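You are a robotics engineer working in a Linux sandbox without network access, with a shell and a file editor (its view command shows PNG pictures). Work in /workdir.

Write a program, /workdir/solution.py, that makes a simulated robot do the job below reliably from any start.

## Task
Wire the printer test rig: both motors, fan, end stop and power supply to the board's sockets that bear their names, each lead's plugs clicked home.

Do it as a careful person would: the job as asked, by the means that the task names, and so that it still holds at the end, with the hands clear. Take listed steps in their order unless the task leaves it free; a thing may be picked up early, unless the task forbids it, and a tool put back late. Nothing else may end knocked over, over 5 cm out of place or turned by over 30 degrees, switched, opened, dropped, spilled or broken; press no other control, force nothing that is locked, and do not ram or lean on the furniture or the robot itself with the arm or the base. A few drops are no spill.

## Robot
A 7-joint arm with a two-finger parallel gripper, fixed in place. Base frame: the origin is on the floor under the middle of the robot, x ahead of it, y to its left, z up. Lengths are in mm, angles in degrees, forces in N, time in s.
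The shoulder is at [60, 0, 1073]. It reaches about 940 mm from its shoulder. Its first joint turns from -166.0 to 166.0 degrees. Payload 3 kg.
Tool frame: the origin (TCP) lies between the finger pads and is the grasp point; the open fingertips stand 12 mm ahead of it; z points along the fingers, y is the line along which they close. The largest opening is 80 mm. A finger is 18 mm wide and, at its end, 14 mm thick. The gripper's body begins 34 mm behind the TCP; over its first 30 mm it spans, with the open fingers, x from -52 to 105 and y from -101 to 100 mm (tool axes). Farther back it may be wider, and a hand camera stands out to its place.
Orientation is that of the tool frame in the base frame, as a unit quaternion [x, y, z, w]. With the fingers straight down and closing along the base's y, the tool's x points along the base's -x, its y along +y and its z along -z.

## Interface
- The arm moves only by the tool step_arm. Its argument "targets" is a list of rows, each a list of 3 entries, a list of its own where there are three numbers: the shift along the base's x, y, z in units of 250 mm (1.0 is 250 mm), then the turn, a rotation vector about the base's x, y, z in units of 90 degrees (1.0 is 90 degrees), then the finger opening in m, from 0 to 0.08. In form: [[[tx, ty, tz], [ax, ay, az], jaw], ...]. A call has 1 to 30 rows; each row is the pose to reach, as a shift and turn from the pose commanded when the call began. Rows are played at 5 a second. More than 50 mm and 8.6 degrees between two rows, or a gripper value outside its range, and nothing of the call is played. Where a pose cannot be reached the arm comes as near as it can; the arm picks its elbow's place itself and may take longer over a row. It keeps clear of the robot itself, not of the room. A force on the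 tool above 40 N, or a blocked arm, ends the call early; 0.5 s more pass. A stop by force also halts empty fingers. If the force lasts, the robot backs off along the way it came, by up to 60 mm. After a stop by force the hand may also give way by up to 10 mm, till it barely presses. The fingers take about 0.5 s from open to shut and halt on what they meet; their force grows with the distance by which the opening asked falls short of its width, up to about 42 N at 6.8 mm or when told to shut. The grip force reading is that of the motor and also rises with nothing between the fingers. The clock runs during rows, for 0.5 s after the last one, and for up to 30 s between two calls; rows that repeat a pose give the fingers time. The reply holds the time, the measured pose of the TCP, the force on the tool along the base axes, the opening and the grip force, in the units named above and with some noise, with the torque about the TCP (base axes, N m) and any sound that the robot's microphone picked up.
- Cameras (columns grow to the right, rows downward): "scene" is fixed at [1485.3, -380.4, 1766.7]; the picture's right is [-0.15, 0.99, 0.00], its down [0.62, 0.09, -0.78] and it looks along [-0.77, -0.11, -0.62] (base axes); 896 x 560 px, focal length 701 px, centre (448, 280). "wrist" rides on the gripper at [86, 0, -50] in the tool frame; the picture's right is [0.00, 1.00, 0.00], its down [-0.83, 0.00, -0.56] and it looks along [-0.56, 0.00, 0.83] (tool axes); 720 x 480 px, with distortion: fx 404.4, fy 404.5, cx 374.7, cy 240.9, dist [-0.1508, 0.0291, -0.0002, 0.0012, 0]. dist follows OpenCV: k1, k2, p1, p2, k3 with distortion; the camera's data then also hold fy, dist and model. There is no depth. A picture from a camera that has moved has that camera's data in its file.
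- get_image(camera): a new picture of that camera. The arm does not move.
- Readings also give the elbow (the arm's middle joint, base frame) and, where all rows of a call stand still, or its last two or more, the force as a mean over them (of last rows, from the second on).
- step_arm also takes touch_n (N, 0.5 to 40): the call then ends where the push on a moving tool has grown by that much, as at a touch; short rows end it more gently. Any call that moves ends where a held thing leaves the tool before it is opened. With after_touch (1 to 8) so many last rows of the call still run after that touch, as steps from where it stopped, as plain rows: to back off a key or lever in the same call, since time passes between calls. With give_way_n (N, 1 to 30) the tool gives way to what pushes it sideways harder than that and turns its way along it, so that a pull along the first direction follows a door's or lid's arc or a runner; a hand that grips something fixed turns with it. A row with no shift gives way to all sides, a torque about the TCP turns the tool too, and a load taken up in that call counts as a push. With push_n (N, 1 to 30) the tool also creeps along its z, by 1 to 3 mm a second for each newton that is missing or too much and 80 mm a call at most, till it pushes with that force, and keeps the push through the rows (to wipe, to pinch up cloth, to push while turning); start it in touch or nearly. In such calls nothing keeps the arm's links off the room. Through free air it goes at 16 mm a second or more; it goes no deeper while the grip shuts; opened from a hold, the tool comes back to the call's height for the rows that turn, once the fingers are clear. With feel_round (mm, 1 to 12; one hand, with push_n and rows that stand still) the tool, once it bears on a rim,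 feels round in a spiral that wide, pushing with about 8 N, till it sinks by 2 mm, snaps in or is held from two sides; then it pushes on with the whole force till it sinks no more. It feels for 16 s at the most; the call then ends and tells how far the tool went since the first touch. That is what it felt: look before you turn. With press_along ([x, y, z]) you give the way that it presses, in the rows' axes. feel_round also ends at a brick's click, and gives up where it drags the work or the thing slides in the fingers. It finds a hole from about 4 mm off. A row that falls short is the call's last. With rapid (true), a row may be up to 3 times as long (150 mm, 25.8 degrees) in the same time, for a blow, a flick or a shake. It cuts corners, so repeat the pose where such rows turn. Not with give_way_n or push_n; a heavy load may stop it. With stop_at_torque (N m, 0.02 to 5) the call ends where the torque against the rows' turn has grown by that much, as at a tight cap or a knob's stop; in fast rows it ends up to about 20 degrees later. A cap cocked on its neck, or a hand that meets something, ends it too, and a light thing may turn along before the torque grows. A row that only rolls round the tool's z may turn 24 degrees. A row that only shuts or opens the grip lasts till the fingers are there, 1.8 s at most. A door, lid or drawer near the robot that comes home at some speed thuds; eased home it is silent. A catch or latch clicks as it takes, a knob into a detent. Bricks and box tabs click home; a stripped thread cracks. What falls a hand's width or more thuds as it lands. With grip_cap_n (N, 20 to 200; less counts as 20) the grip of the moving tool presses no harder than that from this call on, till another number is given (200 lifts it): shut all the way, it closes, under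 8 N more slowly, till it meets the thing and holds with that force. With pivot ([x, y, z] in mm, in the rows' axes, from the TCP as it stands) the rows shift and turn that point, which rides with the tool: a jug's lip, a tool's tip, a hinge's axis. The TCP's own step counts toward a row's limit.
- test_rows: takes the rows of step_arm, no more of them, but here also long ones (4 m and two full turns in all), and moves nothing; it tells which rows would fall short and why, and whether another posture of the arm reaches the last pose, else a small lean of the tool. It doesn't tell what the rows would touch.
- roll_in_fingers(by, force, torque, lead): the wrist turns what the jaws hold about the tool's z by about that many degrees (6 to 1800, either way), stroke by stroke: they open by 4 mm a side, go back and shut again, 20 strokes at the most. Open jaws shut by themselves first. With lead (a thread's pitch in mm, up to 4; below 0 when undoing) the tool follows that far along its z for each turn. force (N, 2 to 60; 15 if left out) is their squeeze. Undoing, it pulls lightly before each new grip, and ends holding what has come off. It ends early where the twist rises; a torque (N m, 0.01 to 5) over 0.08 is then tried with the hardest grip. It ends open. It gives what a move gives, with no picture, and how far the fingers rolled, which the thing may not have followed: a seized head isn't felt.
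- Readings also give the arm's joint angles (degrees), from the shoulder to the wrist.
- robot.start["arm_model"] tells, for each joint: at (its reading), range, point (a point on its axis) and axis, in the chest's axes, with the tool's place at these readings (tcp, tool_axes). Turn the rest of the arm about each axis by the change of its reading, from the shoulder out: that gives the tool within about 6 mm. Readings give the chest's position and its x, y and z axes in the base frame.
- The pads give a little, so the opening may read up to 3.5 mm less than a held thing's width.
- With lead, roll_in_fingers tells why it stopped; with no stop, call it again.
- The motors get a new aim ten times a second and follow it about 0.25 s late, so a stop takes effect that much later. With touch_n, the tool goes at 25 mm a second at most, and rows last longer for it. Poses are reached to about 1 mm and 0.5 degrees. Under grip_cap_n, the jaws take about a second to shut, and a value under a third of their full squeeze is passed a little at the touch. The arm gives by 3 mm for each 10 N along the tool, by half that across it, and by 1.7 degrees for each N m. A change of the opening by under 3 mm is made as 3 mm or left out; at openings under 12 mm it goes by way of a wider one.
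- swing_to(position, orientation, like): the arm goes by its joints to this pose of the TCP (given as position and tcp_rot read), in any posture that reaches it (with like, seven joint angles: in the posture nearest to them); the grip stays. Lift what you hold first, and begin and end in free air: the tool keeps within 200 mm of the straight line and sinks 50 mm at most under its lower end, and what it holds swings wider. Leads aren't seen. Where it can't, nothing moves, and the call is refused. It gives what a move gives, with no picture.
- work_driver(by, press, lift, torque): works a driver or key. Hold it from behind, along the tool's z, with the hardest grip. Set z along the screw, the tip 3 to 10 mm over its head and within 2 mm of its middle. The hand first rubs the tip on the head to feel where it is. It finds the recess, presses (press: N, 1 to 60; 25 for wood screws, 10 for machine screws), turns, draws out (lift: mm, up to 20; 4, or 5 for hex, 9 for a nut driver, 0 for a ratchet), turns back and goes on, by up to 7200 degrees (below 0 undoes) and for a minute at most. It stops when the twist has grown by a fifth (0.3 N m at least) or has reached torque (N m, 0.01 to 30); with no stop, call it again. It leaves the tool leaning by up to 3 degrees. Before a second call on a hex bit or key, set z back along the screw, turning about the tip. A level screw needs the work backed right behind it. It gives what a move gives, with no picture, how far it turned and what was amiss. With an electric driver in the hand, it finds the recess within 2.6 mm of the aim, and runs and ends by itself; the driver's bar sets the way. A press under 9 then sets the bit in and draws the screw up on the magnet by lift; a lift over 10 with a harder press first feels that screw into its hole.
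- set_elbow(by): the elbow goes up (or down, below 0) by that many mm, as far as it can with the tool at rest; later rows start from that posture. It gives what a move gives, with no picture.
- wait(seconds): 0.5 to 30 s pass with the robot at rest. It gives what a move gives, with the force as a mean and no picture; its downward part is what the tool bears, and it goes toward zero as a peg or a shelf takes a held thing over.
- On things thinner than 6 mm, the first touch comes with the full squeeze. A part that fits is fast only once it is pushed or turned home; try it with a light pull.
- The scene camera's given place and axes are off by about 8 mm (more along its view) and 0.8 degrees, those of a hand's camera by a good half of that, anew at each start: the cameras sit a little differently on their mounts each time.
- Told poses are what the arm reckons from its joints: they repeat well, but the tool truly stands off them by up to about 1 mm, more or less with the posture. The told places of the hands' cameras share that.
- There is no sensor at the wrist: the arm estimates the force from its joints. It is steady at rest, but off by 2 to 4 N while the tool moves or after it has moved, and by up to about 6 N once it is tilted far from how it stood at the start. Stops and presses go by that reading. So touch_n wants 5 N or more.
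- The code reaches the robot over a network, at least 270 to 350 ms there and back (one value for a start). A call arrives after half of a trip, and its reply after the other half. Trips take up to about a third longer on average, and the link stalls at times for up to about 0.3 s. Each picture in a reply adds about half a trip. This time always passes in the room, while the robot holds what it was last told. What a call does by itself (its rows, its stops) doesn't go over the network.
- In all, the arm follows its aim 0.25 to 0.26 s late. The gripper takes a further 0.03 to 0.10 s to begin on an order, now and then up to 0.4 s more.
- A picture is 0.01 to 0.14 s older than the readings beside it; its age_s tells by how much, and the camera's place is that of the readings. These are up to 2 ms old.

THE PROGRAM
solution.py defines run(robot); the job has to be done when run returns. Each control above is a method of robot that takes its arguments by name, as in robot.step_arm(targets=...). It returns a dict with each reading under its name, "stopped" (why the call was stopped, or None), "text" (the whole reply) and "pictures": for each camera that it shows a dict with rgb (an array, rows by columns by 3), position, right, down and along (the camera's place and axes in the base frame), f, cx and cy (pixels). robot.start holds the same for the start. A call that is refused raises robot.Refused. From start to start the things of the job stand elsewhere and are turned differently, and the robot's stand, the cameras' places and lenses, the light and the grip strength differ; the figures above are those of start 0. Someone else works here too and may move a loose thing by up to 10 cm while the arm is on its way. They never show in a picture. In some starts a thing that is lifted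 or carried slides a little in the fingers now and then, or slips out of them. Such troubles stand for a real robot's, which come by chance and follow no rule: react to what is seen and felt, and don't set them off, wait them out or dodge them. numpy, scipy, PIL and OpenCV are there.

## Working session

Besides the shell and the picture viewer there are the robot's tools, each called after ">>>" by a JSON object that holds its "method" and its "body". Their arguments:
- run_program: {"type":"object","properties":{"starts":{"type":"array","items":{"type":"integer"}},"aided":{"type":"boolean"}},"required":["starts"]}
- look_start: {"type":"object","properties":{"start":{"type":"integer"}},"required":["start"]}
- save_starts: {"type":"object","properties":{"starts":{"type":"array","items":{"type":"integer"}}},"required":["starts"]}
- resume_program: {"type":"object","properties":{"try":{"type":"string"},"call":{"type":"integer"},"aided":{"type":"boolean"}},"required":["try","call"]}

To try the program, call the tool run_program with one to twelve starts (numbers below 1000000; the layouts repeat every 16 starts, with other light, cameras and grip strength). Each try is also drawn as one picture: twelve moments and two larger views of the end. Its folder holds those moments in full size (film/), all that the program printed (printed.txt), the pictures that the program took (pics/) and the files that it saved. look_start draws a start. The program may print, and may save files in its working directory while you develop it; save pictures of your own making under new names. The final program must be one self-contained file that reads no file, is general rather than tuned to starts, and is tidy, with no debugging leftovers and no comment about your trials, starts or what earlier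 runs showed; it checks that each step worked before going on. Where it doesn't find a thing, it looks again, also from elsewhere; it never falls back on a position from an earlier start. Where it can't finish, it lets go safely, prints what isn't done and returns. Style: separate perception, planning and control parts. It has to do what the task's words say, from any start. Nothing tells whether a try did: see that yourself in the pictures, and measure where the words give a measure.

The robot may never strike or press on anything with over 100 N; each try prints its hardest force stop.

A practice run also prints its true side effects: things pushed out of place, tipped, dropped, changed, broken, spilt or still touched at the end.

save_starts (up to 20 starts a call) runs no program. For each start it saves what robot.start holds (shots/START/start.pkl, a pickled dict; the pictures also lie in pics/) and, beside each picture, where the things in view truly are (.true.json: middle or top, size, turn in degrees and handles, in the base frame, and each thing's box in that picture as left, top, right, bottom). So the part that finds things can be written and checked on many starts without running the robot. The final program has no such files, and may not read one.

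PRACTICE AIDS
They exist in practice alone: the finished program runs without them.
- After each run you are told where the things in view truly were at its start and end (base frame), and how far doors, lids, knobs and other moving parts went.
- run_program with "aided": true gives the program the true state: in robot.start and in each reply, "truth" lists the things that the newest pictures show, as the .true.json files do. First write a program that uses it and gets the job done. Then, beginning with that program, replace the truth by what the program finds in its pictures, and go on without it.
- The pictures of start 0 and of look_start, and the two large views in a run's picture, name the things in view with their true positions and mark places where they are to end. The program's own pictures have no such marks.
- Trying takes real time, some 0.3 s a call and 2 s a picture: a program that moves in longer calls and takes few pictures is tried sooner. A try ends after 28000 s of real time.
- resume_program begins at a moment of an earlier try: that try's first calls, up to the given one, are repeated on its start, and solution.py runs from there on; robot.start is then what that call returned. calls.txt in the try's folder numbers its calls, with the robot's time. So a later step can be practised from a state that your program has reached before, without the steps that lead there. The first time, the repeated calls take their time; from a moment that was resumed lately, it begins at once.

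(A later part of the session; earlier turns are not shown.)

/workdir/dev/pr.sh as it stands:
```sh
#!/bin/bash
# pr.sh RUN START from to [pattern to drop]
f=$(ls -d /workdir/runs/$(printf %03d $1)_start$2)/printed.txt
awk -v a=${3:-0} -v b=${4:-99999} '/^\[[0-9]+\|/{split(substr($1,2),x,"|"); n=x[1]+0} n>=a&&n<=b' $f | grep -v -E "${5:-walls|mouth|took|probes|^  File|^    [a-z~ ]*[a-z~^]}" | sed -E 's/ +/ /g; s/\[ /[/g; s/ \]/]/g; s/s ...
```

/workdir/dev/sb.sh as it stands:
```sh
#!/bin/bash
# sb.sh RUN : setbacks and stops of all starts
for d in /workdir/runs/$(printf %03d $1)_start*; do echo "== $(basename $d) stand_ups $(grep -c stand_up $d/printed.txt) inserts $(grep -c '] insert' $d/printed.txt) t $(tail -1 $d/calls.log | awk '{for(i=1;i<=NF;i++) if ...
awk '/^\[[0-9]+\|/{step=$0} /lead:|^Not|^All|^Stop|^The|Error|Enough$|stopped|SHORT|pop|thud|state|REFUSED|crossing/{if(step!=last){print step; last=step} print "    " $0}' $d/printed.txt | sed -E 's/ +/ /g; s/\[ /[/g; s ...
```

>>> {"method": "run_program", "body": {"starts": [0,9,11,12,13,15], "aided": true}}

```text
start 0: the program ran to its end; ended at 880 s after 468 calls; force stops 0; side effects: none; picture: runs/036_start0/film.png
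truly, at the start (base frame, mm): green motor lead middle [735.0, -179.0, 884.0]; green plug middle [744.0, -102.0, 885.0], turned -169.0 degrees; green plug middle [697.0, -113.0, 885.0], turned -169.0 degrees; red fan lead middle [728.0, -249.0, 883.0]; red plug middle [679.0, -190.0, 886.0], turned -121.0 degrees; red plug middle [655.0, -231.0, 885.0], turned -124.0 degrees; yellow power lead middle [422.0, -678.0, 883.0]; yellow plug middle [401.0, -604.0, 885.0], turned -146.0 degrees; yellow plug middle [361.0, -631.0, 885.0], turned -146.0 degrees; white switch lead middle [316.0, -638.0, 883.0]; white plug middle [259.0, -582.0, 885.0], turned -106.0 degrees; white plug middle [246.0, -628.0, 885.0], turned -106.0 degrees; blue motor lead middle [208.0, -751.0, 883.0]; blue plug middle [192.0, -676.0, 885.0], turned -150.0 degrees; blue plug middle [151.0, -700.0, 885.0], turned -150.0 degrees; frame corner screw middle [560.0, -600.0, 902.0], turned to 0.0 degrees (shut 0.0, open 1440.0)
truly, at the end (base frame, mm): green motor lead middle [545.0, -424.0, 943.0]; green plug middle [533.0, -453.0, 950.0], turned -135.0 degrees; green plug middle [524.0, -344.0, 915.0], turned -135.0 degrees; red fan lead middle [511.0, -430.0, 947.0]; red plug middle [502.0, -366.0, 915.0], turned 43.0 degrees; red plug middle [472.0, -484.0, 914.0], turned 46.0 degrees; yellow power lead middle [596.0, -334.0, 942.0]; yellow plug middle [548.0, -321.0, 915.0], turned -135.0 degrees; yellow plug middle [607.0, -285.0, 940.0], turned 45.0 degrees; white switch lead middle [465.0, -454.0, 958.0]; white plug middle [477.0, -389.0, 915.0], turned -135.0 degrees; white plug middle [411.0, -457.0, 914.0], turned -135.0 degrees; blue motor lead middle [523.0, -423.0, 969.0];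 blue plug middle [454.0, -413.0, 915.0], turned -134.0 degrees; blue plug middle [590.0, -396.0, 950.0], turned -135.0 degrees; glass wash jar middle [679.0, -509.0, 925.0], turned -135.0 degrees
truly, parts that move: frame corner screw turns from 0 (shut) to 1440 (open) degrees: 0 at the start, 0 to 0 on the way, 0 at the end
....................................................................................................................................................................................................................................................................................................................................................................................................................................................................................................................................................................................................................................................................................................................................................................................................................................................................................................................................................................................................................................................................................................................................................................................................................................................................................................................................................................................................................................................................................................................................................................................................................................................................................................................................................................................................................................................................................................................................................................................................................................................................................................................................................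...............................................................................................................................................................................................................................................................................................................................................................................................................................................

start 9: the program ran to its end; ended at 908 s after 500 calls; force stops 0; side effects: none; picture: runs/036_start9/film.png
truly, at the start (base frame, mm): green motor lead middle [709.0, 219.0, 883.0]; green plug middle [633.0, 229.0, 885.0], turned -80.0 degrees; green plug middle [642.0, 182.0, 885.0], turned -80.0 degrees; red fan lead middle [626.0, 108.0, 883.0]; red plug middle [570.0, 160.0, 885.0], turned -115.0 degrees; red plug middle [550.0, 116.0, 885.0], turned -115.0 degrees; yellow power lead middle [603.0, -334.0, 883.0]; yellow plug middle [526.0, -332.0, 885.0], turned -74.0 degrees; yellow plug middle [539.0, -378.0, 885.0], turned -74.0 degrees; white switch lead middle [696.0, -405.0, 883.0]; white plug middle [620.0, -392.0, 885.0], turned -82.0 degrees; white plug middle [627.0, -440.0, 885.0], turned -82.0 degrees; blue motor lead middle [725.0, -535.0, 883.0]; blue plug middle [659.0, -497.0, 885.0], turned -102.0 degrees; blue plug middle [649.0, -544.0, 885.0], turned -102.0 degrees; frame corner screw middle [770.0, -228.0, 902.0], turned to 0.0 degrees (shut 0.0, open 1440.0)
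truly, at the end (base frame, mm): green motor lead middle [632.0, -111.0, 945.0]; green plug middle [645.0, -143.0, 950.0], turned -90.0 degrees; green plug middle [564.0, -72.0, 915.0], turned -90.0 degrees; red fan lead middle [616.0, -144.0, 946.0]; red plug middle [626.0, -209.0, 914.0], turned -90.0 degrees; red plug middle [563.0, -104.0, 915.0], turned -91.0 degrees; yellow power lead middle [608.0, -22.0, 946.0]; yellow plug middle [562.0, -39.0, 915.0], turned -90.0 degrees; yellow plug middle [584.0, 28.0, 940.0], turned 90.0 degrees; white switch lead middle [594.0, -194.0, 972.0]; white plug middle [564.0, -138.0, 915.0], turned -90.0 degrees; white plug middle [562.0, -233.0, 914.0], turned -90.0 degrees; blue motor lead middle [607.0, -128.0, 962.0]; blue plug middle [564.0, -171.0, 915.0], turned -91.0 degrees; blue plug middle [646.0, -64.0, 950.0], turned -90.0 degrees; glass wash jar middle [790.0, -80.0, 925.0], turned -90.0 degrees
truly, parts that move: frame corner screw turns from 0 (shut) to 1440 (open) degrees: 0 at the start, 0 to 0 on the way, 0 at the end
.................................................................................................................................................................................................................................................................................................................................................................................................................................................................................................................................................................................................................................................................................................................................................................................................................................................................................................................................................................................................................................................................................................................................................................................................................................................................................................................................................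..................................................................................................................................................................................................................................................................................................................................................................................................................................................................................................................................................................................................................................................................................................................................................................................................................................................................................................................................................................................................................................................................................................................................................................................................................................................

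start 11: the program ran to its end; ended at 838 s after 453 calls; force stops 0; side effects: none; picture: runs/036_start11/film.png
truly, at the start (base frame, mm): green motor lead middle [764.0, 354.0, 883.0]; green plug middle [704.0, 402.0, 885.0], turned -111.0 degrees; green plug middle [687.0, 358.0, 885.0], turned -111.0 degrees; red fan lead middle [697.0, 300.0, 883.0]; red plug middle [622.0, 314.0, 885.0], turned -82.0 degrees; red plug middle [629.0, 266.0, 885.0], turned -82.0 degrees; yellow power lead middle [681.0, -181.0, 883.0]; yellow plug middle [607.0, -160.0, 885.0], turned -88.0 degrees; yellow plug middle [609.0, -208.0, 885.0], turned -88.0 degrees; white switch lead middle [693.0, -256.0, 883.0]; white plug middle [617.0, -267.0, 885.0], turned -63.0 degrees; white plug middle [639.0, -310.0, 885.0], turned -63.0 degrees; blue motor lead middle [759.0, -401.0, 883.0]; blue plug middle [694.0, -361.0, 885.0], turned -104.0 degrees; blue plug middle [683.0, -407.0, 885.0], turned -104.0 degrees
truly, at the end (base frame, mm): green motor lead middle [683.0, 36.0, 943.0]; green plug middle [697.0, 7.0, 950.0], turned -90.0 degrees; green plug middle [613.0, 77.0, 915.0], turned -90.0 degrees; red fan lead middle [671.0, 9.0, 968.0]; red plug middle [677.0, -59.0, 914.0], turned 90.0 degrees; red plug middle [613.0, 45.0, 915.0], turned -91.0 degrees; yellow power lead middle [655.0, 125.0, 953.0]; yellow plug middle [612.0, 111.0, 915.0], turned -90.0 degrees; yellow plug middle [632.0, 178.0, 940.0], turned 90.0 degrees; white switch lead middle [645.0, -48.0, 968.0]; white plug middle [614.0, 12.0, 915.0], turned -90.0 degrees; white plug middle [610.0, -83.0, 914.0], turned -90.0 degrees; blue motor lead middle [670.0, 22.0, 967.0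]; blue plug middle [613.0, -21.0, 915.0], turned -90.0 degrees; blue plug middle [695.0, 87.0, 950.0], turned -90.0 degrees; glass wash jar middle [840.0, 70.0, 925.0], turned -90.0 degrees
truly, parts that move: frame corner screw turns from 0 (shut) to 1440 (open) degrees: 0 at the start, 0 to 0 on the way, 0 at the end
..........................................................................................................................................................................................................................................................................................................................................................................................................................................................................................................................................................................................................................................................................................................................................................................................................................................................................................................................................................................................................................................................................................................................................................................................................................................................................................................................................................................................................................................................................................................................................................................................................................................................................................................................................................................................................................................................................................................................................................................................................................................................................................................................................................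.........................................................................................................................................................................................................................................................................................................................................................................................................................................

start 12: the program ran to its end; ended at 919 s after 484 calls; force stops 0; side effects: none; picture: runs/036_start12/film.png
truly, at the start (base frame, mm): green motor lead middle [592.0, 453.0, 883.0]; green plug middle [517.0, 468.0, 885.0], turned -84.0 degrees; green plug middle [522.0, 421.0, 885.0], turned -84.0 degrees; red fan lead middle [669.0, 309.0, 883.0]; red plug middle [616.0, 364.0, 885.0], turned -118.0 degrees; red plug middle [594.0, 321.0, 885.0], turned -118.0 degrees; yellow power lead middle [608.0, -143.0, 883.0]; yellow plug middle [540.0, -106.0, 885.0], turned -101.0 degrees; yellow plug middle [531.0, -153.0, 885.0], turned -101.0 degrees; white switch lead middle [748.0, -223.0, 883.0]; white plug middle [672.0, -210.0, 885.0], turned -82.0 degrees; white plug middle [679.0, -257.0, 885.0], turned -82.0 degrees; blue motor lead middle [750.0, -308.0, 883.0]; blue plug middle [674.0, -300.0, 885.0], turned -78.0 degrees; blue plug middle [684.0, -347.0, 885.0], turned -78.0 degrees
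truly, at the end (base frame, mm): green motor lead middle [631.0, 82.0, 952.0]; green plug middle [646.0, 57.0, 950.0], turned -90.0 degrees; green plug middle [563.0, 128.0, 915.0], turned -91.0 degrees; red fan lead middle [606.0, 49.0, 947.0]; red plug middle [626.0, -8.0, 914.0], turned 90.0 degrees; red plug middle [563.0, 96.0, 915.0], turned -91.0 degrees; yellow power lead middle [611.0, 176.0, 966.0]; yellow plug middle [564.0, 161.0, 915.0], turned -90.0 degrees; yellow plug middle [584.0, 228.0, 940.0], turned 90.0 degrees; white switch lead middle [594.0, 22.0, 957.0]; white plug middle [562.0, 62.0, 915.0], turned -90.0 degrees; white plug middle [562.0, -33.0, 915.0], turned -90.0 degrees; blue motor lead middle [620.0, 71.0, 969.0]; blue plug middle [564.0, 30.0, 915.0], turned -89.0 degrees; blue plug middle [647.0, 137.0, 950.0], turned -90.0 degrees; glass wash jar middle [790.0, 120.0, 925.0], turned -90.0 degrees
truly, parts that move: frame corner screw turns from 0 (shut) to 1440 (open) degrees: 0 at the start, 0 to 0 on the way, 0 at the end
....................................................................................................................................................................................................................................................................................................................................................................................................................................................................................................................................................................................................................................................................................................................................................................................................................................................................................................................................................................................................................................................................................................................................................................................................................................................................................................................................................................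...............................................................................................................................................................................................................................................................................................................................................................................................................................................................................................................................................................................................................................................................................................................................................................................................................................................................................................................................................................................................................................................................................................................................................................................................................................

start 13: the program ran to its end; ended at 1040 s after 533 calls; force stops 0; side effects: none; picture: runs/036_start13/film.png
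truly, at the start (base frame, mm): green motor lead middle [748.0, 412.0, 883.0]; green plug middle [671.0, 410.0, 885.0], turned -70.0 degrees; green plug middle [687.0, 365.0, 885.0], turned -70.0 degrees; red fan lead middle [776.0, 268.0, 883.0]; red plug middle [703.0, 293.0, 885.0], turned -91.0 degrees; red plug middle [703.0, 245.0, 885.0], turned -91.0 degrees; yellow power lead middle [635.0, -220.0, 883.0]; yellow plug middle [564.0, -192.0, 885.0], turned -94.0 degrees; yellow plug middle [561.0, -240.0, 885.0], turned -94.0 degrees; white switch lead middle [658.0, -323.0, 883.0]; white plug middle [604.0, -308.0, 885.0], turned -118.0 degrees; white plug middle [581.0, -351.0, 885.0], turned -118.0 degrees; blue motor lead middle [717.0, -401.0, 883.0]; blue plug middle [665.0, -345.0, 886.0], turned -119.0 degrees; blue plug middle [642.0, -387.0, 885.0], turned -119.0 degrees
truly, at the end (base frame, mm): green motor lead middle [687.0, 33.0, 952.0]; green plug middle [697.0, 7.0, 950.0], turned -90.0 degrees; green plug middle [614.0, 77.0, 915.0], turned -91.0 degrees; red fan lead middle [663.0, -5.0, 931.0]; red plug middle [614.0, 45.0, 916.0], turned -91.0 degrees; red plug middle [676.0, -59.0, 914.0], turned 91.0 degrees; yellow power lead middle [659.0, 132.0, 949.0]; yellow plug middle [614.0, 111.0, 915.0], turned -90.0 degrees; yellow plug middle [631.0, 178.0, 940.0], turned 90.0 degrees; white switch lead middle [652.0, -21.0, 956.0]; white plug middle [614.0, 12.0, 915.0], turned -90.0 degrees; white plug middle [614.0, -83.0, 914.0], turned -90.0 degrees; blue motor lead middle [671.0, 27.0, 950.0]; blue plug middle [696.0, 87.0, 950.0], turned 90.0 degrees; blue plug middle [613.0, -22.0, 915.0], turned -91.0 degrees; glass wash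 jar middle [840.0, 70.0, 925.0], turned -90.0 degrees
truly, parts that move: frame corner screw turns from 0 (shut) to 1440 (open) degrees: 0 at the start, 0 to 0 on the way, 0 at the end
..................................................................................................................................................................................................................................................................................................................................................................................................................................................................................................................................................................................................................................................................................................................................................................................................................................................................................................................................................................................................................................................................................................................................................................................................................................................................................................................................................................................................................................................................................................................................................................................................................................................................................................................................................................................................................................................................................................................................................................................................................................................................................................................................................................................................................................................................................................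.................................................................................................................................................................................................................................................................................................

start 15: the program ran to its end; ended at 738 s after 427 calls; force stops 0; side effects: rig yellow lead a on the floor; rig yellow lead b on the floor; picture: runs/036_start15/film.png
truly, at the start (base frame, mm): green motor lead middle [731.0, 334.0, 883.0]; green plug middle [654.0, 337.0, 885.0], turned -75.0 degrees; green plug middle [667.0, 291.0, 885.0], turned -75.0 degrees; red fan lead middle [649.0, 212.0, 883.0]; red plug middle [600.0, 271.0, 885.0], turned -122.0 degrees; red plug middle [575.0, 231.0, 885.0], turned -122.0 degrees; yellow power lead middle [677.0, -259.0, 883.0]; yellow plug middle [601.0, -246.0, 885.0], turned -82.0 degrees; yellow plug middle [608.0, -293.0, 885.0], turned -82.0 degrees; white switch lead middle [752.0, -376.0, 883.0]; white plug middle [689.0, -333.0, 885.0], turned -106.0 degrees; white plug middle [675.0, -379.0, 885.0], turned -106.0 degrees; blue motor lead middle [686.0, -502.0, 883.0]; blue plug middle [626.0, -455.0, 885.0], turned -110.0 degrees; blue plug middle [609.0, -500.0, 885.0], turned -110.0 degrees; frame corner screw middle [820.0, -128.0, 902.0], turned to 0.0 degrees (shut 0.0, open 1440.0)
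truly, at the end (base frame, mm): green motor lead middle [675.0, -28.0, 955.0]; green plug middle [695.0, -43.0, 950.0], turned -90.0 degrees; red fan lead middle [665.0, -44.0, 948.0]; red plug middle [676.0, -109.0, 914.0], turned -90.0 degrees; red plug middle [612.0, -5.0, 915.0], turned -91.0 degrees; white switch lead middle [752.0, -376.0, 883.0]; white plug middle [689.0, -333.0, 885.0], turned -106.0 degrees; white plug middle [675.0, -379.0, 885.0], turned -106.0 degrees; blue motor lead middle [686.0, -502.0, 883.0]; blue plug middle [626.0, -455.0, 885.0], turned -110.0 degrees; blue plug middle [609.0, -500.0, 885.0], turned -110.0 degrees; wire brush middle [840.0, 240.0, 900.0], turned -87.0 degrees; glass wash jar middle [840.0, 20.0, 925.0], turned -90.0 degrees; sponge middle [950.0, 215.0, 896.0]; empty spool middle [955.0, 85.0, 903.0], turned -82.0 degrees; glue stick middle [950.0, 320.0, 928.0], turned -90.0 degrees
truly, parts that move: frame corner screw turns from 0 (shut) to 1440 (open) degrees: 0 at the start, 0 to 0 on the way, 0 at the end; spares case latch slides from 0 (shut) to 26 (open) mm: 0 at the start, 0 to 0 on the way, 0 at the end
....................................................................................................................................................................................................................................................................................................................................................................................................................................................................................................................................................................................................................................................................................................................................................................................................................................................................................................................................................................................................................................................................................................................................................................................................................................................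...............................................................................................................................................................................................................................................................................................................................................................................................................................................................................................................................................................................................................................................................................................................................................................................................................................................................................................................................................................................................................................................................................................................................................................................................................................................................................................................................................
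```

```bash
cd /workdir && dev/sb.sh 36 16; dev/pr.sh 36 15 190 270 | head -50
```

```text
== 036_start0 stand_ups 11 inserts 10 t 879.6
[10|16] pick green board Y MOTOR
 crossing [66.2 265.9 2.5]
[196|370] pick yellow board POWER
 crossing [87. -291.9 2.5]
[460|872] check white 
 All ten plugs have clicked home.
== 036_start11 stand_ups 10 inserts 10 t 837.5
[445|830] check white 
 All ten plugs have clicked home.
== 036_start12 stand_ups 10 inserts 11 t 918.6
[170|314] insert red FAN
 fan lead: the plug can not go in as it is held
[476|912] check white 
 All ten plugs have clicked home.
== 036_start13 stand_ups 13 inserts 11 t 1038.9
[279|538] pick blue board X MOTOR
 crossing [44.2 -379.5 2.5]
[293|560] stand_up blue board X MOTOR
 [298] [-0.9 -106.2 44.8] F [-0.5 1.3 2.1] w 15.1 28.9 STOP4 the force on the tool cha
 X motor lead: something is in the way of the plug
[525|1032] check white 
 All ten plugs have clicked home.
== 036_start15 stand_ups 6 inserts 4 t 734.2
[213|405] stand_up yellow board POWER
 [215] [-0.8 -106.4 44.7] F [1.1 0.3 0.1] w 14.8 30.7 STOP4 the force on the tool cha
 power lead: something is in the way of the plug
[216|412] put_down yellow 
 [222] [7.5 261.4 30.4] F [0. 1.4 1.1] w 14.8 29.7 STOP6 the force on the tool cha
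[226|437] pick yellow board POWER
 [227] [-50.2 334.8 165.7] F [-0.3 1.5 -0.4] w 79.6 0.3 thud
 [229] [-50.1 260.1 165.7] F [0.5 1.1 -0.5] w 79.6 0.2 thud, thud, thud
 power lead: no loose plug was found
[278|511] pinch_cord yellow 
 power lead: the cord can not be pinched where it lies
[294|537] pick yellow board POWER
 power lead: no loose plug was found
[346|613] pinch_cord yellow 
 power lead: the cord can not be pinched where it lies
[362|639] pick yellow board POWER
== 036_start9 stand_ups 15 inserts 10 t 907.7
[492|900] check white 
 All ten plugs have clicked home.
[200|383] stand_up yellow board POWER
 wall ([-1.0, -118.0, 24.0], 42, 6.0, 23)
 swing 0/6/10 0/8/15 0/10/18 3/10/19 11/3/6 15/0/4 18/0/2 21/0/2 23/-0/2
 #44 held [2.4 11.7] 113 sc 0.30@15 0.62@113 w 15 exp [-8.5 15.7] 15 true [-11.3 20.3] [33, 9]
[213|405] stand_up yellow board POWER
 wall None
 wall ([-1.0, -118.0, 24.0], 42, 5.2, 22)
 [215] [-0.8 -106.4 44.7] F [1.1 0.3 0.1] w 14.8 30.7 STOP4 the force on the tool cha
power lead: something is in the way of the plug
[216|412] put_down yellow 
 #45 hanging [-21.3 -29.5 0.]
 [222] [7.5 261.4 30.4] F [0. 1.4 1.1] w 14.8 29.7 STOP6 the force on the tool cha
[226|437] pick yellow board POWER
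 [227] [-50.2 334.8 165.7] F [-0.3 1.5 -0.4] w 79.6 0.3 thud
 [229] [-50.1 260.1 165.7] F [0.5 1.1 -0.5] w 79.6 0.2 thud, thud, thud
 #48 none; truth [array([201.7, 427.6, -873.5]), array([55.8, 449.8, -874.5])]
 #51 none; truth [array([201.7, 427.6, -873.5]), array([55.8, 449.8, -874.5])]
 #54 none; truth [array([201.7, 427.6, -873.5]), array([55.8, 449.8, -874.5])]
 #57 none; truth [array([201.7, 427.6, -873.5]), array([55.8, 449.8, -874.5])]
 #60 none; truth [array([201.7, 427.6, -873.5]), array([55.8, 449.8, -874.5])]
 #63 none; truth [array([201.7, 427.6, -873.5]), array([55.8, 449.8, -874.5])]
 #66 none; truth [array([201.7, 427.6, -873.5]), array([55.8, 449.8, -874.5])]
 #69 none; truth [array([201.7, 427.6, -873.5]), array([55.8, 449.8, -874.5])]
power lead: no loose plug was found
```

```bash
cd /workdir; wc -l src/*.py; cat src/e_job.py
```

```text
  195 src/a_model.py
  211 src/b1_percept.py
  285 src/b2_plugs.py
  123 src/b3_held.py
  363 src/c_plan.py
   84 src/d_ctrl.py
  538 src/e_job.py
 1799 total


class Setback(Exception):
    """A step didn't work; the job may go on with another try."""


class OutOfReach(Setback):
    """A plug can't be had where it lies."""


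SEARCH = [(40, 300, 0), (40, -330, 0), (40, 0, 20), (40, -480, 0), (40, 450, 0), (140, 260, 0), (140, -300, 0)]
ABOVE_CORDS = 200                               # the fingertips pass over the wired leads from this height on
HANGING = np.array([33, 0, -205.0])             # where a lead's other plug hangs from a level hand with no yaw
DRAG = 10                                       # how far the cord draws that plug back as it is set down
TRIES = 20
GRIP = 32                                       # N: holds a plug against its socket's catch, yet lets it swivel
# Where the nose feels for a socket's mouth, off the aim: the camera is least sure along its line of sight.
PROBES = [(0, 0), (2, 0), (-2, 0), (4, 0), (-4, 0), (1, 1.6), (1, -1.6), (-1.5, 1.6), (-1.5, -1.6), (6, 0), (-6, 0)]
# The push (N) and the plug's tilt, try by try: the catch only takes a plug that is straight to a few degrees.
PUSHES = [(16, 0), (16, 4), (16, -4), (17, 8), (17, -8), (20, 0), (20, 5), (20, -5), (20, 12), (20, -12)]


class Job:
    def __init__(self, robot):
        self.arm = Arm(robot)
        self.shoulder = np.add(robot.start['chest position'], robot.start['arm_model']['point'][1])
        self.plan = Planner(self.shoulder)
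        self.tool_from_camera = camera_pose(robot.start['pictures']['wrist']).inv @ self.arm.pose
        self.mount, self.gains = Pose(), np.ones(3)
        self.lead = LEADS[0]                    # the lead that is being wired
        self.held = None                        # the pose of its plug in the tool frame
        self.places = {}                        # where a lead's loose plug was last seen or put
        self.lane = None                        # how far to the left the first lead lay
        self.search = list(SEARCH)              # where else to look, the last place that had a lead first
        self.layings = Counter()                # how often a lead's second plug has been set down to wait
        self.searches = 0                       # how many searches have come to nothing
        self.missed = []                        # the grasps that have failed
        self.pops = 0                           # the plugs that were heard coming out and are accounted for

    @property
    def tether(self):
        return self.plan.tether(self.lead)

    def points(self, opening=0.0):
        """The hand and the plug in it."""
        hand = hand_points(max(self.arm.width, opening))
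        return hand if self.held is None else np.concatenate([hand, self.held(plug_points(self.lead))])

    # ---- moving

    def go(self, *waypoints, mm=45.0, **options):
        poses, last = [], self.arm.aim
        for pose in waypoints:
            if norm(pose.p - last.p) + norm(pose.R - last.R) > 0.01:
                poses += self.plan.between(last, pose, mm)
            last = pose
        return self.arm.follow(poses, **options)

    def move(self, *waypoints, **options):
        if not self.go(*waypoints, **options):
            raise Setback(self.arm.hitch)

    def travel(self, goal, least=0.0, via=(), **options):
        """Goes there over whatever stands between, or by the waypoints given; no lower than least on the way."""
        start, plan = self.arm.aim, self.plan
        points = self.points(options.get('jaw', 0))
        if not via and norm(goal.p - start.p) + norm(turn_vector(goal.R @ start.R.T)) < 50:
            self.move(*plan.way(start, goal, points, least), **options)
        else:
            way = [*via, goal] if via else plan.way(plan.level(start), plan.level(goal), points, least)
            self.move(*map(plan.level, [start, *way]), goal, **options)

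    def carry(self, goal):
        """Takes the held plug there; a cord that is fast is drawn out first, lest its slack catch on the turning hand."""
        start, tether, via = self.arm.aim, self.tether, []
        if tether is not None and (norm((goal.p - start.p)[:2]) > 50 or abs(winding(goal, tether) - winding(start, tether)) > 30):
            yaw = hand_angles(goal.R)[0]
            self.move(self.plan.eased(start + Z * max(0, 125 - start.p[2])), mm=30)
            via = [Pose(hand_turn(yaw), tether + turn(Z, yaw) @ [-50, 0, 145]), goal + Z * max(0, 125 - goal.p[2])]
        self.travel(goal, via=via, mm=30)

    def carry_hanging(self, goal, spot):
        """Lifts the whole lead by the held plug, sets its other plug down at the spot and goes on to the goal."""
        start, hanging = self.arm.aim, turn(Z, hand_angles(goal.R)[0]) @ HANGING
        low = Pose(goal.R, spot - hanging + Y * np.sign(spot[1]) * DRAG)
        crossing = self.plan.plugged and start.p[1] * low.p[1] < 0
        up, over = (Pose(pose.R, [*pose.p[:2], (ABOVE_CORDS - 20 if crossing else 100) - HANGING[2]]) for pose in (start, low))
        self.travel(self.plan.level(over), via=[up], mm=35, rest=5)
        low = low + (over.p + hanging - find_hanging(self.view(), self.lead, over.p + hanging))
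        way = goal.p - low.p
        arc = [low + way * [np.sin(a), np.sin(a), 1 - np.cos(a)] for a in np.linspace(0, np.pi / 2, 14, endpoint=False)]
        self.travel(goal, via=[Pose(low.R, [*low.p[:2], low.p[2] + 50]), *arc], mm=25)
        self.places[self.lead] = spot

    def shed(self):
        """Wipes off on to the bench a lead that may have caught on the back of the hand."""
        arm, plan = self.arm, self.plan
        spot = np.array([10, np.copysign(320, arm.aim.p[1]), 40])
        tipped = plan.eased(Pose(hand_turn(90, -55), spot))
        self.travel(plan.level(Pose(tipped.R, spot + Z * 40)), ABOVE_CORDS + 60, jaw=30)
        self.go(tipped, tipped + Y * -70, mm=20, touch_n=15)
        self.go(plan.eased(arm.aim + Z * 120), mm=30)

    def unwind(self):
        """The shoulder winds up over many moves; this sets it straight again, high above the rig."""
        arm, plan = self.arm, self.plan
        high = plan.level(Pose(DOWN, [-40, np.clip(arm.aim.p[1], -200, 200), 330]))
        joints, bearing = arm.reply['joint angles'], plan.posture(arm.aim).azimuth + heading(arm.frame.R[:, 0])
        if abs(joints[0] - bearing) > 65 or abs(joints[2]) > 75:
            self.travel(high, ABOVE_CORDS)
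            arm.change_posture(plan.plain_joints(high) + np.eye(7)[0] * heading(arm.frame.R[:, 0]))

    # ---- looking

    def view(self):
        arm = self.arm
        view = View(arm.picture(), arm.frame, self.mount, self.gains)
        view.add_hand(arm.frame.inv @ view.told @ self.tool_from_camera, arm.width)
        return view

    def look(self, target, distance=260, yaw=0):
        """Three views of a place, side by side."""
        self.unwind()
        middle = self.plan.view(target, distance, yaw)
        side = middle.R[:, 1] * 75 * (np.sign(middle.R[:, 1] @ (self.arm.aim.p - middle.p)) or 1)
        poses = [self.plan.eased(pose) for pose in (middle + side, middle, middle + -side)]
        self.travel(poses[0], ABOVE_CORDS, jaw=80)
        views = [self.view()]
        for pose in poses[1:]:
            self.go(pose)
            views.append(self.view())
        return views

    def work_in(self, frame):
        self.arm.work_in(frame)
        self.plan.shoulder = frame.inv(self.shoulder)

    def find_rig(self):
        arm = self.arm
        lookouts = [Pose(hand_turn(yaw), turn(Z, yaw) @ [reach, 0, BENCH_HEIGHT + 370])
                    for reach in (520, 420) for yaw in (0, -35, 35, -70, 70)]
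        for lookout in [None] + lookouts:
            if lookout:
                self.go(lookout)
            guess = spot_rig(View(arm.picture() if lookout else arm.robot.start['pictures']['wrist']))
            if guess is None:
                continue
            self.work_in(rig_pose(*guess))
            pictures = []
            for yaw, lean, y in ((-55, 0, -20), (0, -22, 0), (55, 0, 20), (0, 15, 50), (0, 15, -50)):
                self.go(self.plan.view((35, y, 30), 270, yaw, lean), jaw=80, rest=1)
                pictures.append(arm.picture())
            survey = survey_rig(pictures, guess)
            if survey:
                frame, self.mount, self.gains = survey
                self.work_in(frame)
                return
            self.work_in(Pose())
        raise Setback('the rig was not found')

    def find_loose(self):
        """The views that show loose plugs of the lead, and those plugs."""
        tether = self.tether
        known = [self.places[self.lead]] if self.lead in self.places else []
        around = self.search if tether is None else [tether * [1, 1, 0] + [30, y, 0] for y in (0, 130, -130)]
        for place in known + around:
            if tether is not None and norm((place - tether)[:2]) > CORD_LENGTH:
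                continue
            views = self.look(place, yaw=(0, 50, -50)[self.searches % 3])
            plugs = find_plugs(views, self.lead, self.plan.plugged)
            if plugs:
                self.search.sort(key=lambda other: other is not place)
                self.places[self.lead] = plugs[0](PLUG_MIDDLE)
                self.lane = self.lane or np.mean([plug.p[1] for plug in plugs])
                self.searches = 0
                return views, plugs
        self.searches += 1
        raise OutOfReach('no loose plug was found')

    def measure(self, doubt, *others):
        """Looks how the plug sits between the pads: as expected, as one of the others or, failing that, anyhow."""
        arm = self.arm
        if not arm.grips:
            raise Setback('the plug is not in the hand')
        view = self.view()
        seen = find_held(view, self.lead, self.held, arm.width, doubt)
        rivals = [find_held(view, self.lead, other, arm.width, doubt) for other in others]
        if stand_angle(self.held) < 45 and max(sighting.score for sighting in [seen] + rivals) < 0.48:
            guesses = [slipped(self.held, 0, 0, 0, angle - stand_angle(self.held)) for angle in (10, 50, 90)]
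            rivals += [find_held(view, self.lead, guess, arm.width, (4, 16)) for guess in guesses]
        self.held = max([seen] + [rival for rival in rivals if rival.score > seen.score + 0.12], key=lambda s: s.score).pose
        return view

    # ---- taking and leaving a plug

    def pick(self, socket):
        """Picks a loose plug of the lead for that socket."""
        plan, lead = self.plan, self.lead
        views, plugs = self.find_loose()
        options = [(plan.grasp(plug, leads_near(views, plug), socket, self.missed), plug) for plug in plugs]
        # Held by the plug that lay nearer to the rig, a lead hangs without a sideways bow.
        options = [(grasp.cost + abs(plug.p[1]) / 8, grasp, plug) for grasp, plug in options
                   if grasp and (self.tether is None or grasp.cost < HOPELESS)]
        if not options:
            raise OutOfReach('no plug can be gripped where it lies')
        _, grasp, plug = min(options, key=lambda option: option[0])
        self.travel(grasp.pose + grasp.approach * -APPROACH, self.arm.aim.p[2], jaw=50)
        seen = refine_plug(views + [self.view()], lead, plug, [other(PLUG_MIDDLE) for other in plugs])
        if seen.score < 0.5:
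            raise Setback('the plug has moved')
        grasp = plan.grasp_with(seen.pose, grasp.pose.R, grasp.width, grasp.opening) or grasp
        self.move(grasp.pose + grasp.approach * -20, mm=15, jaw=grasp.opening)
        self.missed.append(grasp.pose)
        self.take(grasp.pose, grasp.width, grasp.held)
        self.move(self.arm.aim + Z * 30, mm=15)
        self.measure((2, 4))
        self.missed.clear()
        met = crossing(views, lead, plug) if self.tether is None else None
        if met is not None:
            away = (plug.p - met) * [1, 1, 0]
            self.go(*plan.way(self.arm.aim, plan.eased(self.arm.aim + away / norm(away) * 55), self.points()), mm=15)

    def pinch_cord(self):
        """Takes a loose lead by its cord, where neither plug can be gripped; gives the length that will hang down."""
        arm, lead = self.arm, self.lead
        place = self.places.get(lead, self.search[0])
        views = self.look(place) + self.look(place, yaw=65)
        block = box(-130, 130, -130, 130, 1.5, 160) + np.multiply(place, [1, 1, 0])
        points = {other: lead_points(views, other, block) for other in LEADS}
        ends = [plug(PLUG_RELIEF.mean(0)) for plug in find_plugs(views[:3], lead, self.plan.plugged)]
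        pose = self.plan.pinch(cord_stretches(points[lead]), np.concatenate(list(points.values())), ends)
        if not pose:
            raise Setback('the cord can not be pinched where it lies')
        self.travel(pose + pose.R[:, 2] * -40, ABOVE_CORDS, jaw=PINCH_OPENING)
        self.reach(pose)
        self.shut()
        if not arm.pinches:
            raise Setback('the fingers missed the cord')
        return -HANGING[2] - min([norm(pose.p - end) for end in ends] + [100])

    def lay_out(self, length):
        """Lifts a lead by its pinched cord, of which that length hangs down, and lays it along the free bench."""
        plan, start = self.plan, self.arm.aim
        spot = np.array([0, self.free_lane(), 0])
        up, over = (plan.level(Pose(R, [*p[:2], ABOVE_CORDS + length])) for R, p in ((start.R, start.p), (DOWN, spot)))
        self.move(plan.eased(start + Z * 60), mm=5, touch_n=14)
        self.move(up, over, mm=30, rest=5)
        arc = [spot + [0.6 * length * np.sin(a), a * 15, 20 + length * np.cos(a)] for a in np.linspace(0, np.pi / 2, 14)]
        self.move(*(plan.level(Pose(DOWN, p)) for p in arc), mm=20)
        self.places[self.lead] = spot + X * 40
        self.release(30)

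    def free_lane(self):
        """How far to the left a lead can be put down: the first lead keeps its place, the others take that of the second."""
        return 260 if self.plan.plugged else max(260, self.lane)

    def reach(self, pose):
        """Feels its way to the pose; tells whether it got there, or nearly."""
        return self.go(pose, mm=5, touch_n=8) or norm(self.arm.pose.p - pose.p) < 4.5

    def shut(self):
        """Shuts the fingers; if they run up on something, a little higher."""
        if not self.arm.follow([], jaw=0, rest=1, grip_cap_n=GRIP):
            self.arm.follow([self.arm.aim + Z], rest=2)

    def take(self, pose, width, held):
        """Shuts the fingers on a plug of that width, which is to be so held with the hand at that pose."""
        arm = self.arm
        if not self.reach(pose):
            raise Setback('something is in the way of the fingers')
        self.shut()
        if not arm.grips or abs(arm.width - width + 0.5) > 1.5:
            raise Setback('the fingers did not close squarely on the plug')
        self.held = arm.pose.inv @ pose @ held

    def release(self, spare=4.5, then=None):
        """Lets go and draws the hand out along its fingers; then up, with that opening."""
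        arm = self.arm
        arm.follow([Pose(arm.aim.R, arm.pose.p)])
        arm.follow([], jaw=max(arm.width, 11) + spare, rest=1)
        self.held = None
        if arm.aim.p[2] < ABOVE_CORDS:
            self.go(arm.aim + arm.aim.R[:, 2] * -25, mm=12)
            self.go(self.plan.eased(arm.aim + Z * 90), mm=30, jaw=then)

    def grip_seated(self, socket, *angles):
        """Takes hold of the plug in that socket, at one of those stand angles if there is room for it."""
        plan = self.plan
        plan.plugged.discard(socket)
        holds = [(home, upright(angle)) for angle in (*angles, plan.plug_angle(socket))
                 for home in plan.insertions(upright(angle), socket)]
        plan.plugged.add(socket)
        if not holds:
            raise Setback('the plug can not be reached in its socket')
        home, held = holds[0]
        self.travel(home + home.R[:, 2] * -35, ABOVE_CORDS, jaw=20)
        for aside in (1.2, -1.2, None):
            if self.reach(home) or aside is None:
                break
            home = holds[0][0] + Y * aside
            self.move(home + home.R[:, 2] * -30, mm=10)
        self.take(home, 16, held)

    def unplug(self, socket, angle):
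        self.grip_seated(socket, angle)
        pops = self.arm.sounds['pop']
        self.plan.plugged.discard(socket)
        self.move(self.arm.aim + Z * 25, mm=5)
        self.pops += min(1, self.arm.sounds['pop'] - pops)
        self.measure((1.5, 6))

    def put_down(self):
        """Lays the held plug down on a free, level place."""
        arm, lead, cord = self.arm, self.lead, self.tether
        if cord is None:
            spot = np.array([10, self.free_lane(), 0])
            cord = spot + [130, 50, 0]
        else:
            spot = np.array(PARKING[lead.board if lead.board in self.plan.plugged else lead.device][0], float)
        pose = self.plan.lay_down(self.points(24), self.held, spot, cord)
        if self.tether is None and arm.aim.p[1] < 180:
            self.carry_hanging(pose + Z * 30, cord)
        self.carry(pose + Z * 30)
        self.go(pose, mm=5, touch_n=8)
        self.places[lead] = spot
        self.release(16)

    def let_go(self):
        """Frees the hand after a setback."""
        arm = self.arm
        if self.held is not None and (arm.grips or arm.pinches):
            if arm.pinches:
                self.held = self.held + self.held.R[:, 2] * 18
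            try:
                self.move(arm.aim + Z * 15, mm=8)
                self.put_down()
                return
            except Setback as setback:
                print(f'{self.lead.name}: while putting it down, {setback}')
        self.release(8, 45)

    # ---- standing a plug up and plugging it in

    def stand_up(self, socket, margin):
        """Turns the plug between the pads till it points nearly along the fingers."""
        arm, plan = self.arm, self.plan
        # The first lead is taken on to the rig, lest its cord sweep over the one that lies next to it.
        near = arm.aim.p if plan.plugged else np.array(SOCKETS[self.lead.device].top)
        flatter = slipped(self.held, 0, 0, 0, np.clip(90 - stand_angle(self.held), -12, 0))
        swing = plan.swing(self.lead, self.held, socket, near, margin) or plan.swing(self.lead, flatter, socket, near, margin)
        if not swing:
            raise Setback('the plug can not be stood up as it is held')
        start = swing.pose(0) + Y * 3
        if self.tether is None and norm((start.p - arm.aim.p)[:2]) > 220:
            self.carry_hanging(start + Z * 20, np.array((30, np.sign(start.p[1]) * 250, 0) if plan.plugged else ON_SUPPLY))
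        self.carry(start + Z * 20)
        if not self.go(start, mm=5, touch_n=8) and norm(arm.pose.p - start.p) > 2:
            raise Setback('something is in the way of the plug')
        step, give = 0, 3.0
        for _ in range(swing.last // 2 + 5):
            self.move(swing.pose(step, 3) + Y * -give, mm=4, rest=1)
            step, give = max(step, swing.step_at(arm.pose)), max(0.0, arm.pose.p[1] - arm.aim.p[1])
            if step == swing.last or give > 15:
                break
        clear = Pose(arm.aim.R, arm.pose.p) + Y * 5
        self.move(clear, clear + Z * 20, mm=10)
        before, self.held = self.held, swing.plugs[step]
        self.measure((1.5, 6), before)

    def home(self, socket):
        """The hand's pose with the held plug home in the socket."""
        homes = self.plan.insertions(self.held, socket, self.tether)
        if not homes:
            raise Setback('the plug can not go in as it is held')
        return homes[0]

    def insert(self, socket, sweep=0):
        """Takes the held plug to the socket and pushes it in; tells whether it clicked home."""
        arm = self.arm
        self.carry(self.home(socket) + Z * 20)
        if sweep:
            self.sweep(self.home(socket), X * sweep)
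        mouth = find_mouth(self.measure((1, 4)), socket, Pose(), 3)
        home = self.home(socket)
        sideways = home.R[:, 1]
        if mouth is not None:
            home = home + sideways * (sideways @ (mouth - SOCKETS[socket].top))
        home = self.feel_mouth(home)
        if home and self.push(home):
            self.plan.plugged.add(socket)
            self.release()
            return True
        self.move(Pose(arm.aim.R, arm.pose.p) + Z * 20, mm=5)
        self.measure((2.5, 10))
        return False

    def sweep(self, home, way):
        """Draws the nose that way close over the socket, which pushes off a cord that lies there."""
        poses = [home + way * along + Z * up for along, up in ((-22, 30), (-22, 9.5), (22, 9.5), (0, 9.5), (0, 20))]
        if min(self.plan.clearance(pose(self.points())) for pose in poses) > 0.5 and max(map(self.plan.strain, poses)) < 1:
            self.move(*poses, mm=6)

    def feel_mouth(self, home):
        """Sets the nose down lightly here and there; gives the home pose over the place where it sinks in."""
        arm = self.arm
        shifts = np.array(PROBES) @ [np.cross(home.R[:, 1], Z), home.R[:, 1]]
        heights = []
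        for shift in shifts:
            self.set_down(home + shift)
            heights.append(arm.pose.p[2])
            if heights[-1] < home.p[2] + 3.6:
                return None
            sunk = np.array(heights) < min(max(heights) - 0.6, min(heights) + 0.6)
            if len(heights) > 2 and sunk.any():
                return home + shifts[:len(sunk)][sunk].mean(0)
        return None

    def set_down(self, home):
        """Brings the nose down on the socket, too lightly for the plug to slip."""
        clear = home + Z * 9.5
        self.move(Pose(home.R, [*self.arm.aim.p[:2], clear.p[2]]), clear, home + Z * 3, mm=3.3, rest=2)

    def push(self, home):
        """Pushes the held plug against the catch and rocks it about its tip; tells whether it clicked home."""
        arm = self.arm
        snaps = arm.sounds['snap']
        self.set_down(home)
        tip = (arm.aim @ self.held)(Z * NOSE_LENGTH)
        sink = 0.0
        for force, tilt in PUSHES[:1] + PUSHES:
            sink += np.clip((force - arm.force[2]) / 3.8, -1, 3)
            R = turn(home.R[:, 1], tilt)
            self.go(Pose(R, tip - R @ tip) @ (home + Z * 3) + Z * -sink, mm=1.5, rest=2)
            if arm.sounds['snap'] > snaps:
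                return True
            if arm.hitch or (arm.pose @ self.held)(Z * NOSE_LENGTH)[2] < tip[2] - 3.5:
                break
        return False

    # ---- the whole job

    def open_ends(self, lead):
        return [name for name in (lead.board, lead.device) if name not in self.plan.plugged]

    def connect(self, anew):
        """Brings one more plug of the lead home; anew, it first takes up the whole lead, even out of its socket."""
        lead, plan = self.lead, self.plan
        taken = {lead.board, lead.device} & plan.plugged
        if taken and not anew:
            socket, parking = self.open_ends(lead)[0], None
        else:
            layings = plan.layings(lead)
            socket, parking = layings[self.layings[lead] % len(layings)]
        if anew and taken:
            self.unplug(taken.pop(), plan.plug_angle(socket))
        else:
            if anew:
                self.lay_out(self.pinch_cord())
            self.pick(socket)
        for sweep in (0, 1, -1):
            for margin in (2.2, 3.0, 4.0):
                if stand_angle(self.held) > plan.plug_angle(socket) + READY:
                    self.stand_up(socket, margin)
            if parking is not None:
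                self.carry_hanging(self.home(socket) + Z * 20, parking)
                self.layings[lead] += 1
                parking = None
            if self.insert(socket, sweep):
                return
        raise Setback('the plug did not click home')

    def wire(self, lead):
        """Goes on till both plugs are home; where one fails and fails, the lead is laid anew."""
        self.lead, failures = lead, 0
        for _ in range(TRIES):
            if not self.open_ends(lead):
                return
            anew = failures >= 3
            try:
                self.connect(anew)
                failures, doubt = 0, False
            except Setback as setback:
                print(f'{lead.name}: {setback}')
                failures = 0 if anew else failures + (3 if isinstance(setback, OutOfReach) else 1)
                doubt = anew and self.tether is not None
                self.let_go()
            if doubt or self.arm.sounds['pop'] > self.pops:
                self.check()

    def feels_plug(self, socket):
        """Whether the fingers find a plug in that socket; None where they can't get to it."""
        try:
            self.grip_seated(socket)
            found = True
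        except Setback:
            found = False if self.arm.width < 9 else None
        self.release()
        return found

    def check(self):
        """Looks which plugs are still in their sockets, and feels for those that are in doubt."""
        popped = self.arm.sounds['pop'] > self.pops
        if popped:
            self.shed()
        self.pops = self.arm.sounds['pop']
        views = self.look((35, 0, 30), 290)
        for lead in LEADS:
            for socket in sorted({lead.board, lead.device} & self.plan.plugged):
                state = socket_state(views, lead, socket)
                if (state == 'empty' and not self.feels_plug(socket)) or (state == 'hidden' and popped and self.feels_plug(socket) is False):
                    print(f'{lead.name}: it has come out of {socket}')
                    self.plan.plugged.discard(socket)

    def wire_all(self):
        self.find_rig()
        for _ in range(4):
            try:
                for lead in LEADS:
                    self.wire(lead)
                self.check()
            except Setback as setback:
                print(f'The check was cut short: {setback}')
                self.let_go()
                continue
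            if len(self.plan.plugged) == len(SOCKETS):
                break
        self.go(self.plan.level(Pose(self.arm.aim.R, [*self.arm.aim.p[:2], ABOVE_CORDS + 60])))


def run(robot):
    job = Job(robot)
    try:
        job.wire_all()
    except (Setback, robot.Refused) as trouble:
        print(f'Stopped: {trouble}')
        job.let_go()
    undone = [f'{lead.name} at {socket}' for lead in LEADS for socket in job.open_ends(lead)]
    print('Not done: ' + ', '.join(undone) if undone else 'All ten plugs have clicked home.')
```

```bash
cd /workdir; dev/pr.sh 36 15 170 300 | cut -c1-220
```

```text
[179|345] pick yellow board POWER
 posture [-117. 19. 115. 105. -17. 83. 1.] -> [-14. -7. 2. 106. 0. 81. -12.]
 #38 none; truth [array([-12.5, -240.7, 5.5]), array([-5.6, -287.7, 5.5])]
 #41 plug [-3.6 -288.3 5.] dir -172 dip 0 roll 2 sc 0.90 err [2. -0.6 -0.5] 0
 #41 plug [-10.3 -240.6 4.6] dir -171 dip 0 roll 4 sc 0.90 err [2.2 0.1 -0.9] 1
 grasp [8.3 -0. 0.] [-0.6 -287.9 13.] open 29 w 16.0 cost 1.5 others 31
 grasp [8.6 -0. 0.] [-7.3 -240.2 13.] open 29 w 16.0 cost 1.6 others 68
 #43 held [4.5 13.5] 106 sc 0.67 w 15 exp [2.9 8.7] 89 true [5.2 13.3] [105, 75]
[200|383] stand_up yellow board POWER
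 wall ([-1.0, -118.0, 24.0], 42, 6.0, 23)
 swing 0/6/10 0/8/15 0/10/18 3/10/19 11/3/6 15/0/4 18/0/2 21/0/2 23/-0/2
 #44 held [2.4 11.7] 113 sc 0.30@15 0.62@113 w 15 exp [-8.5 15.7] 15 true [-11.3 20.3] [33, 9]
[213|405] stand_up yellow board POWER
 wall None
 wall ([-1.0, -118.0, 24.0], 42, 5.2, 22)
 [215] [-0.8 -106.4 44.7] F [1.1 0.3 0.1] w 14.8 30.7 STOP4 the force on the tool cha
power lead: something is in the way of the plug
[216|412] put_down yellow 
 #45 hanging [-21.3 -29.5 0.]
 [222] [7.5 261.4 30.4] F [0. 1.4 1.1] w 14.8 29.7 STOP6 the force on the tool cha
[226|437] pick yellow board POWER
 [227] [-50.2 334.8 165.7] F [-0.3 1.5 -0.4] w 79.6 0.3 thud
 [229] [-50.1 260.1 165.7] F [0.5 1.1 -0.5] w 79.6 0.2 thud, thud, thud
 #48 none; truth [array([201.7, 427.6, -873.5]), array([55.8, 449.8, -874.5])]
 #51 none; truth [array([201.7, 427.6, -873.5]), array([55.8, 449.8, -874.5])]
 #54 none; truth [array([201.7, 427.6, -873.5]), array([55.8, 449.8, -874.5])]
 #57 none; truth [array([201.7, 427.6, -873.5]), array([55.8, 449.8, -874.5])]
 #60 none; truth [array([201.7, 427.6, -873.5]), array([55.8, 449.8, -874.5])]
 #63 none; truth [array([201.7, 427.6, -873.5]), array([55.8, 449.8, -874.5])]
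 #66 none; truth [array([201.7, 427.6, -873.5]), array([55.8, 449.8, -874.5])]
 #69 none; truth [array([201.7, 427.6, -873.5]), array([55.8, 449.8, -874.5])]
power lead: no loose plug was found
[278|511] pinch_cord yellow 
 #75 none; truth [array([201.7, 427.6, -873.5]), array([55.8, 449.8, -874.5])]
 pinch 0 18733 None
power lead: the cord can not be pinched where it lies
[294|537] pick yellow board POWER
 #78 none; truth [array([201.7, 427.6, -873.5]), array([55.8, 449.8, -874.5])]
 #81 none; truth [array([201.7, 427.6, -873.5]), array([55.8, 449.8, -874.5])]
 #84 none; truth [array([201.7, 427.6, -873.5]), array([55.8, 449.8, -874.5])]
 #87 none; truth [array([201.7, 427.6, -873.5]), array([55.8, 449.8, -874.5])]
 #90 none; truth [array([201.7, 427.6, -873.5]), array([55.8, 449.8, -874.5])]
 #93 none; truth [array([201.7, 427.6, -873.5]), array([55.8, 449.8, -874.5])]
 #96 none; truth [array([201.7, 427.6, -873.5]), array([55.8, 449.8, -874.5])]
 #99 none; truth [array([201.7, 427.6, -873.5]), array([55.8, 449.8, -874.5])]
power lead: no loose plug was found
```

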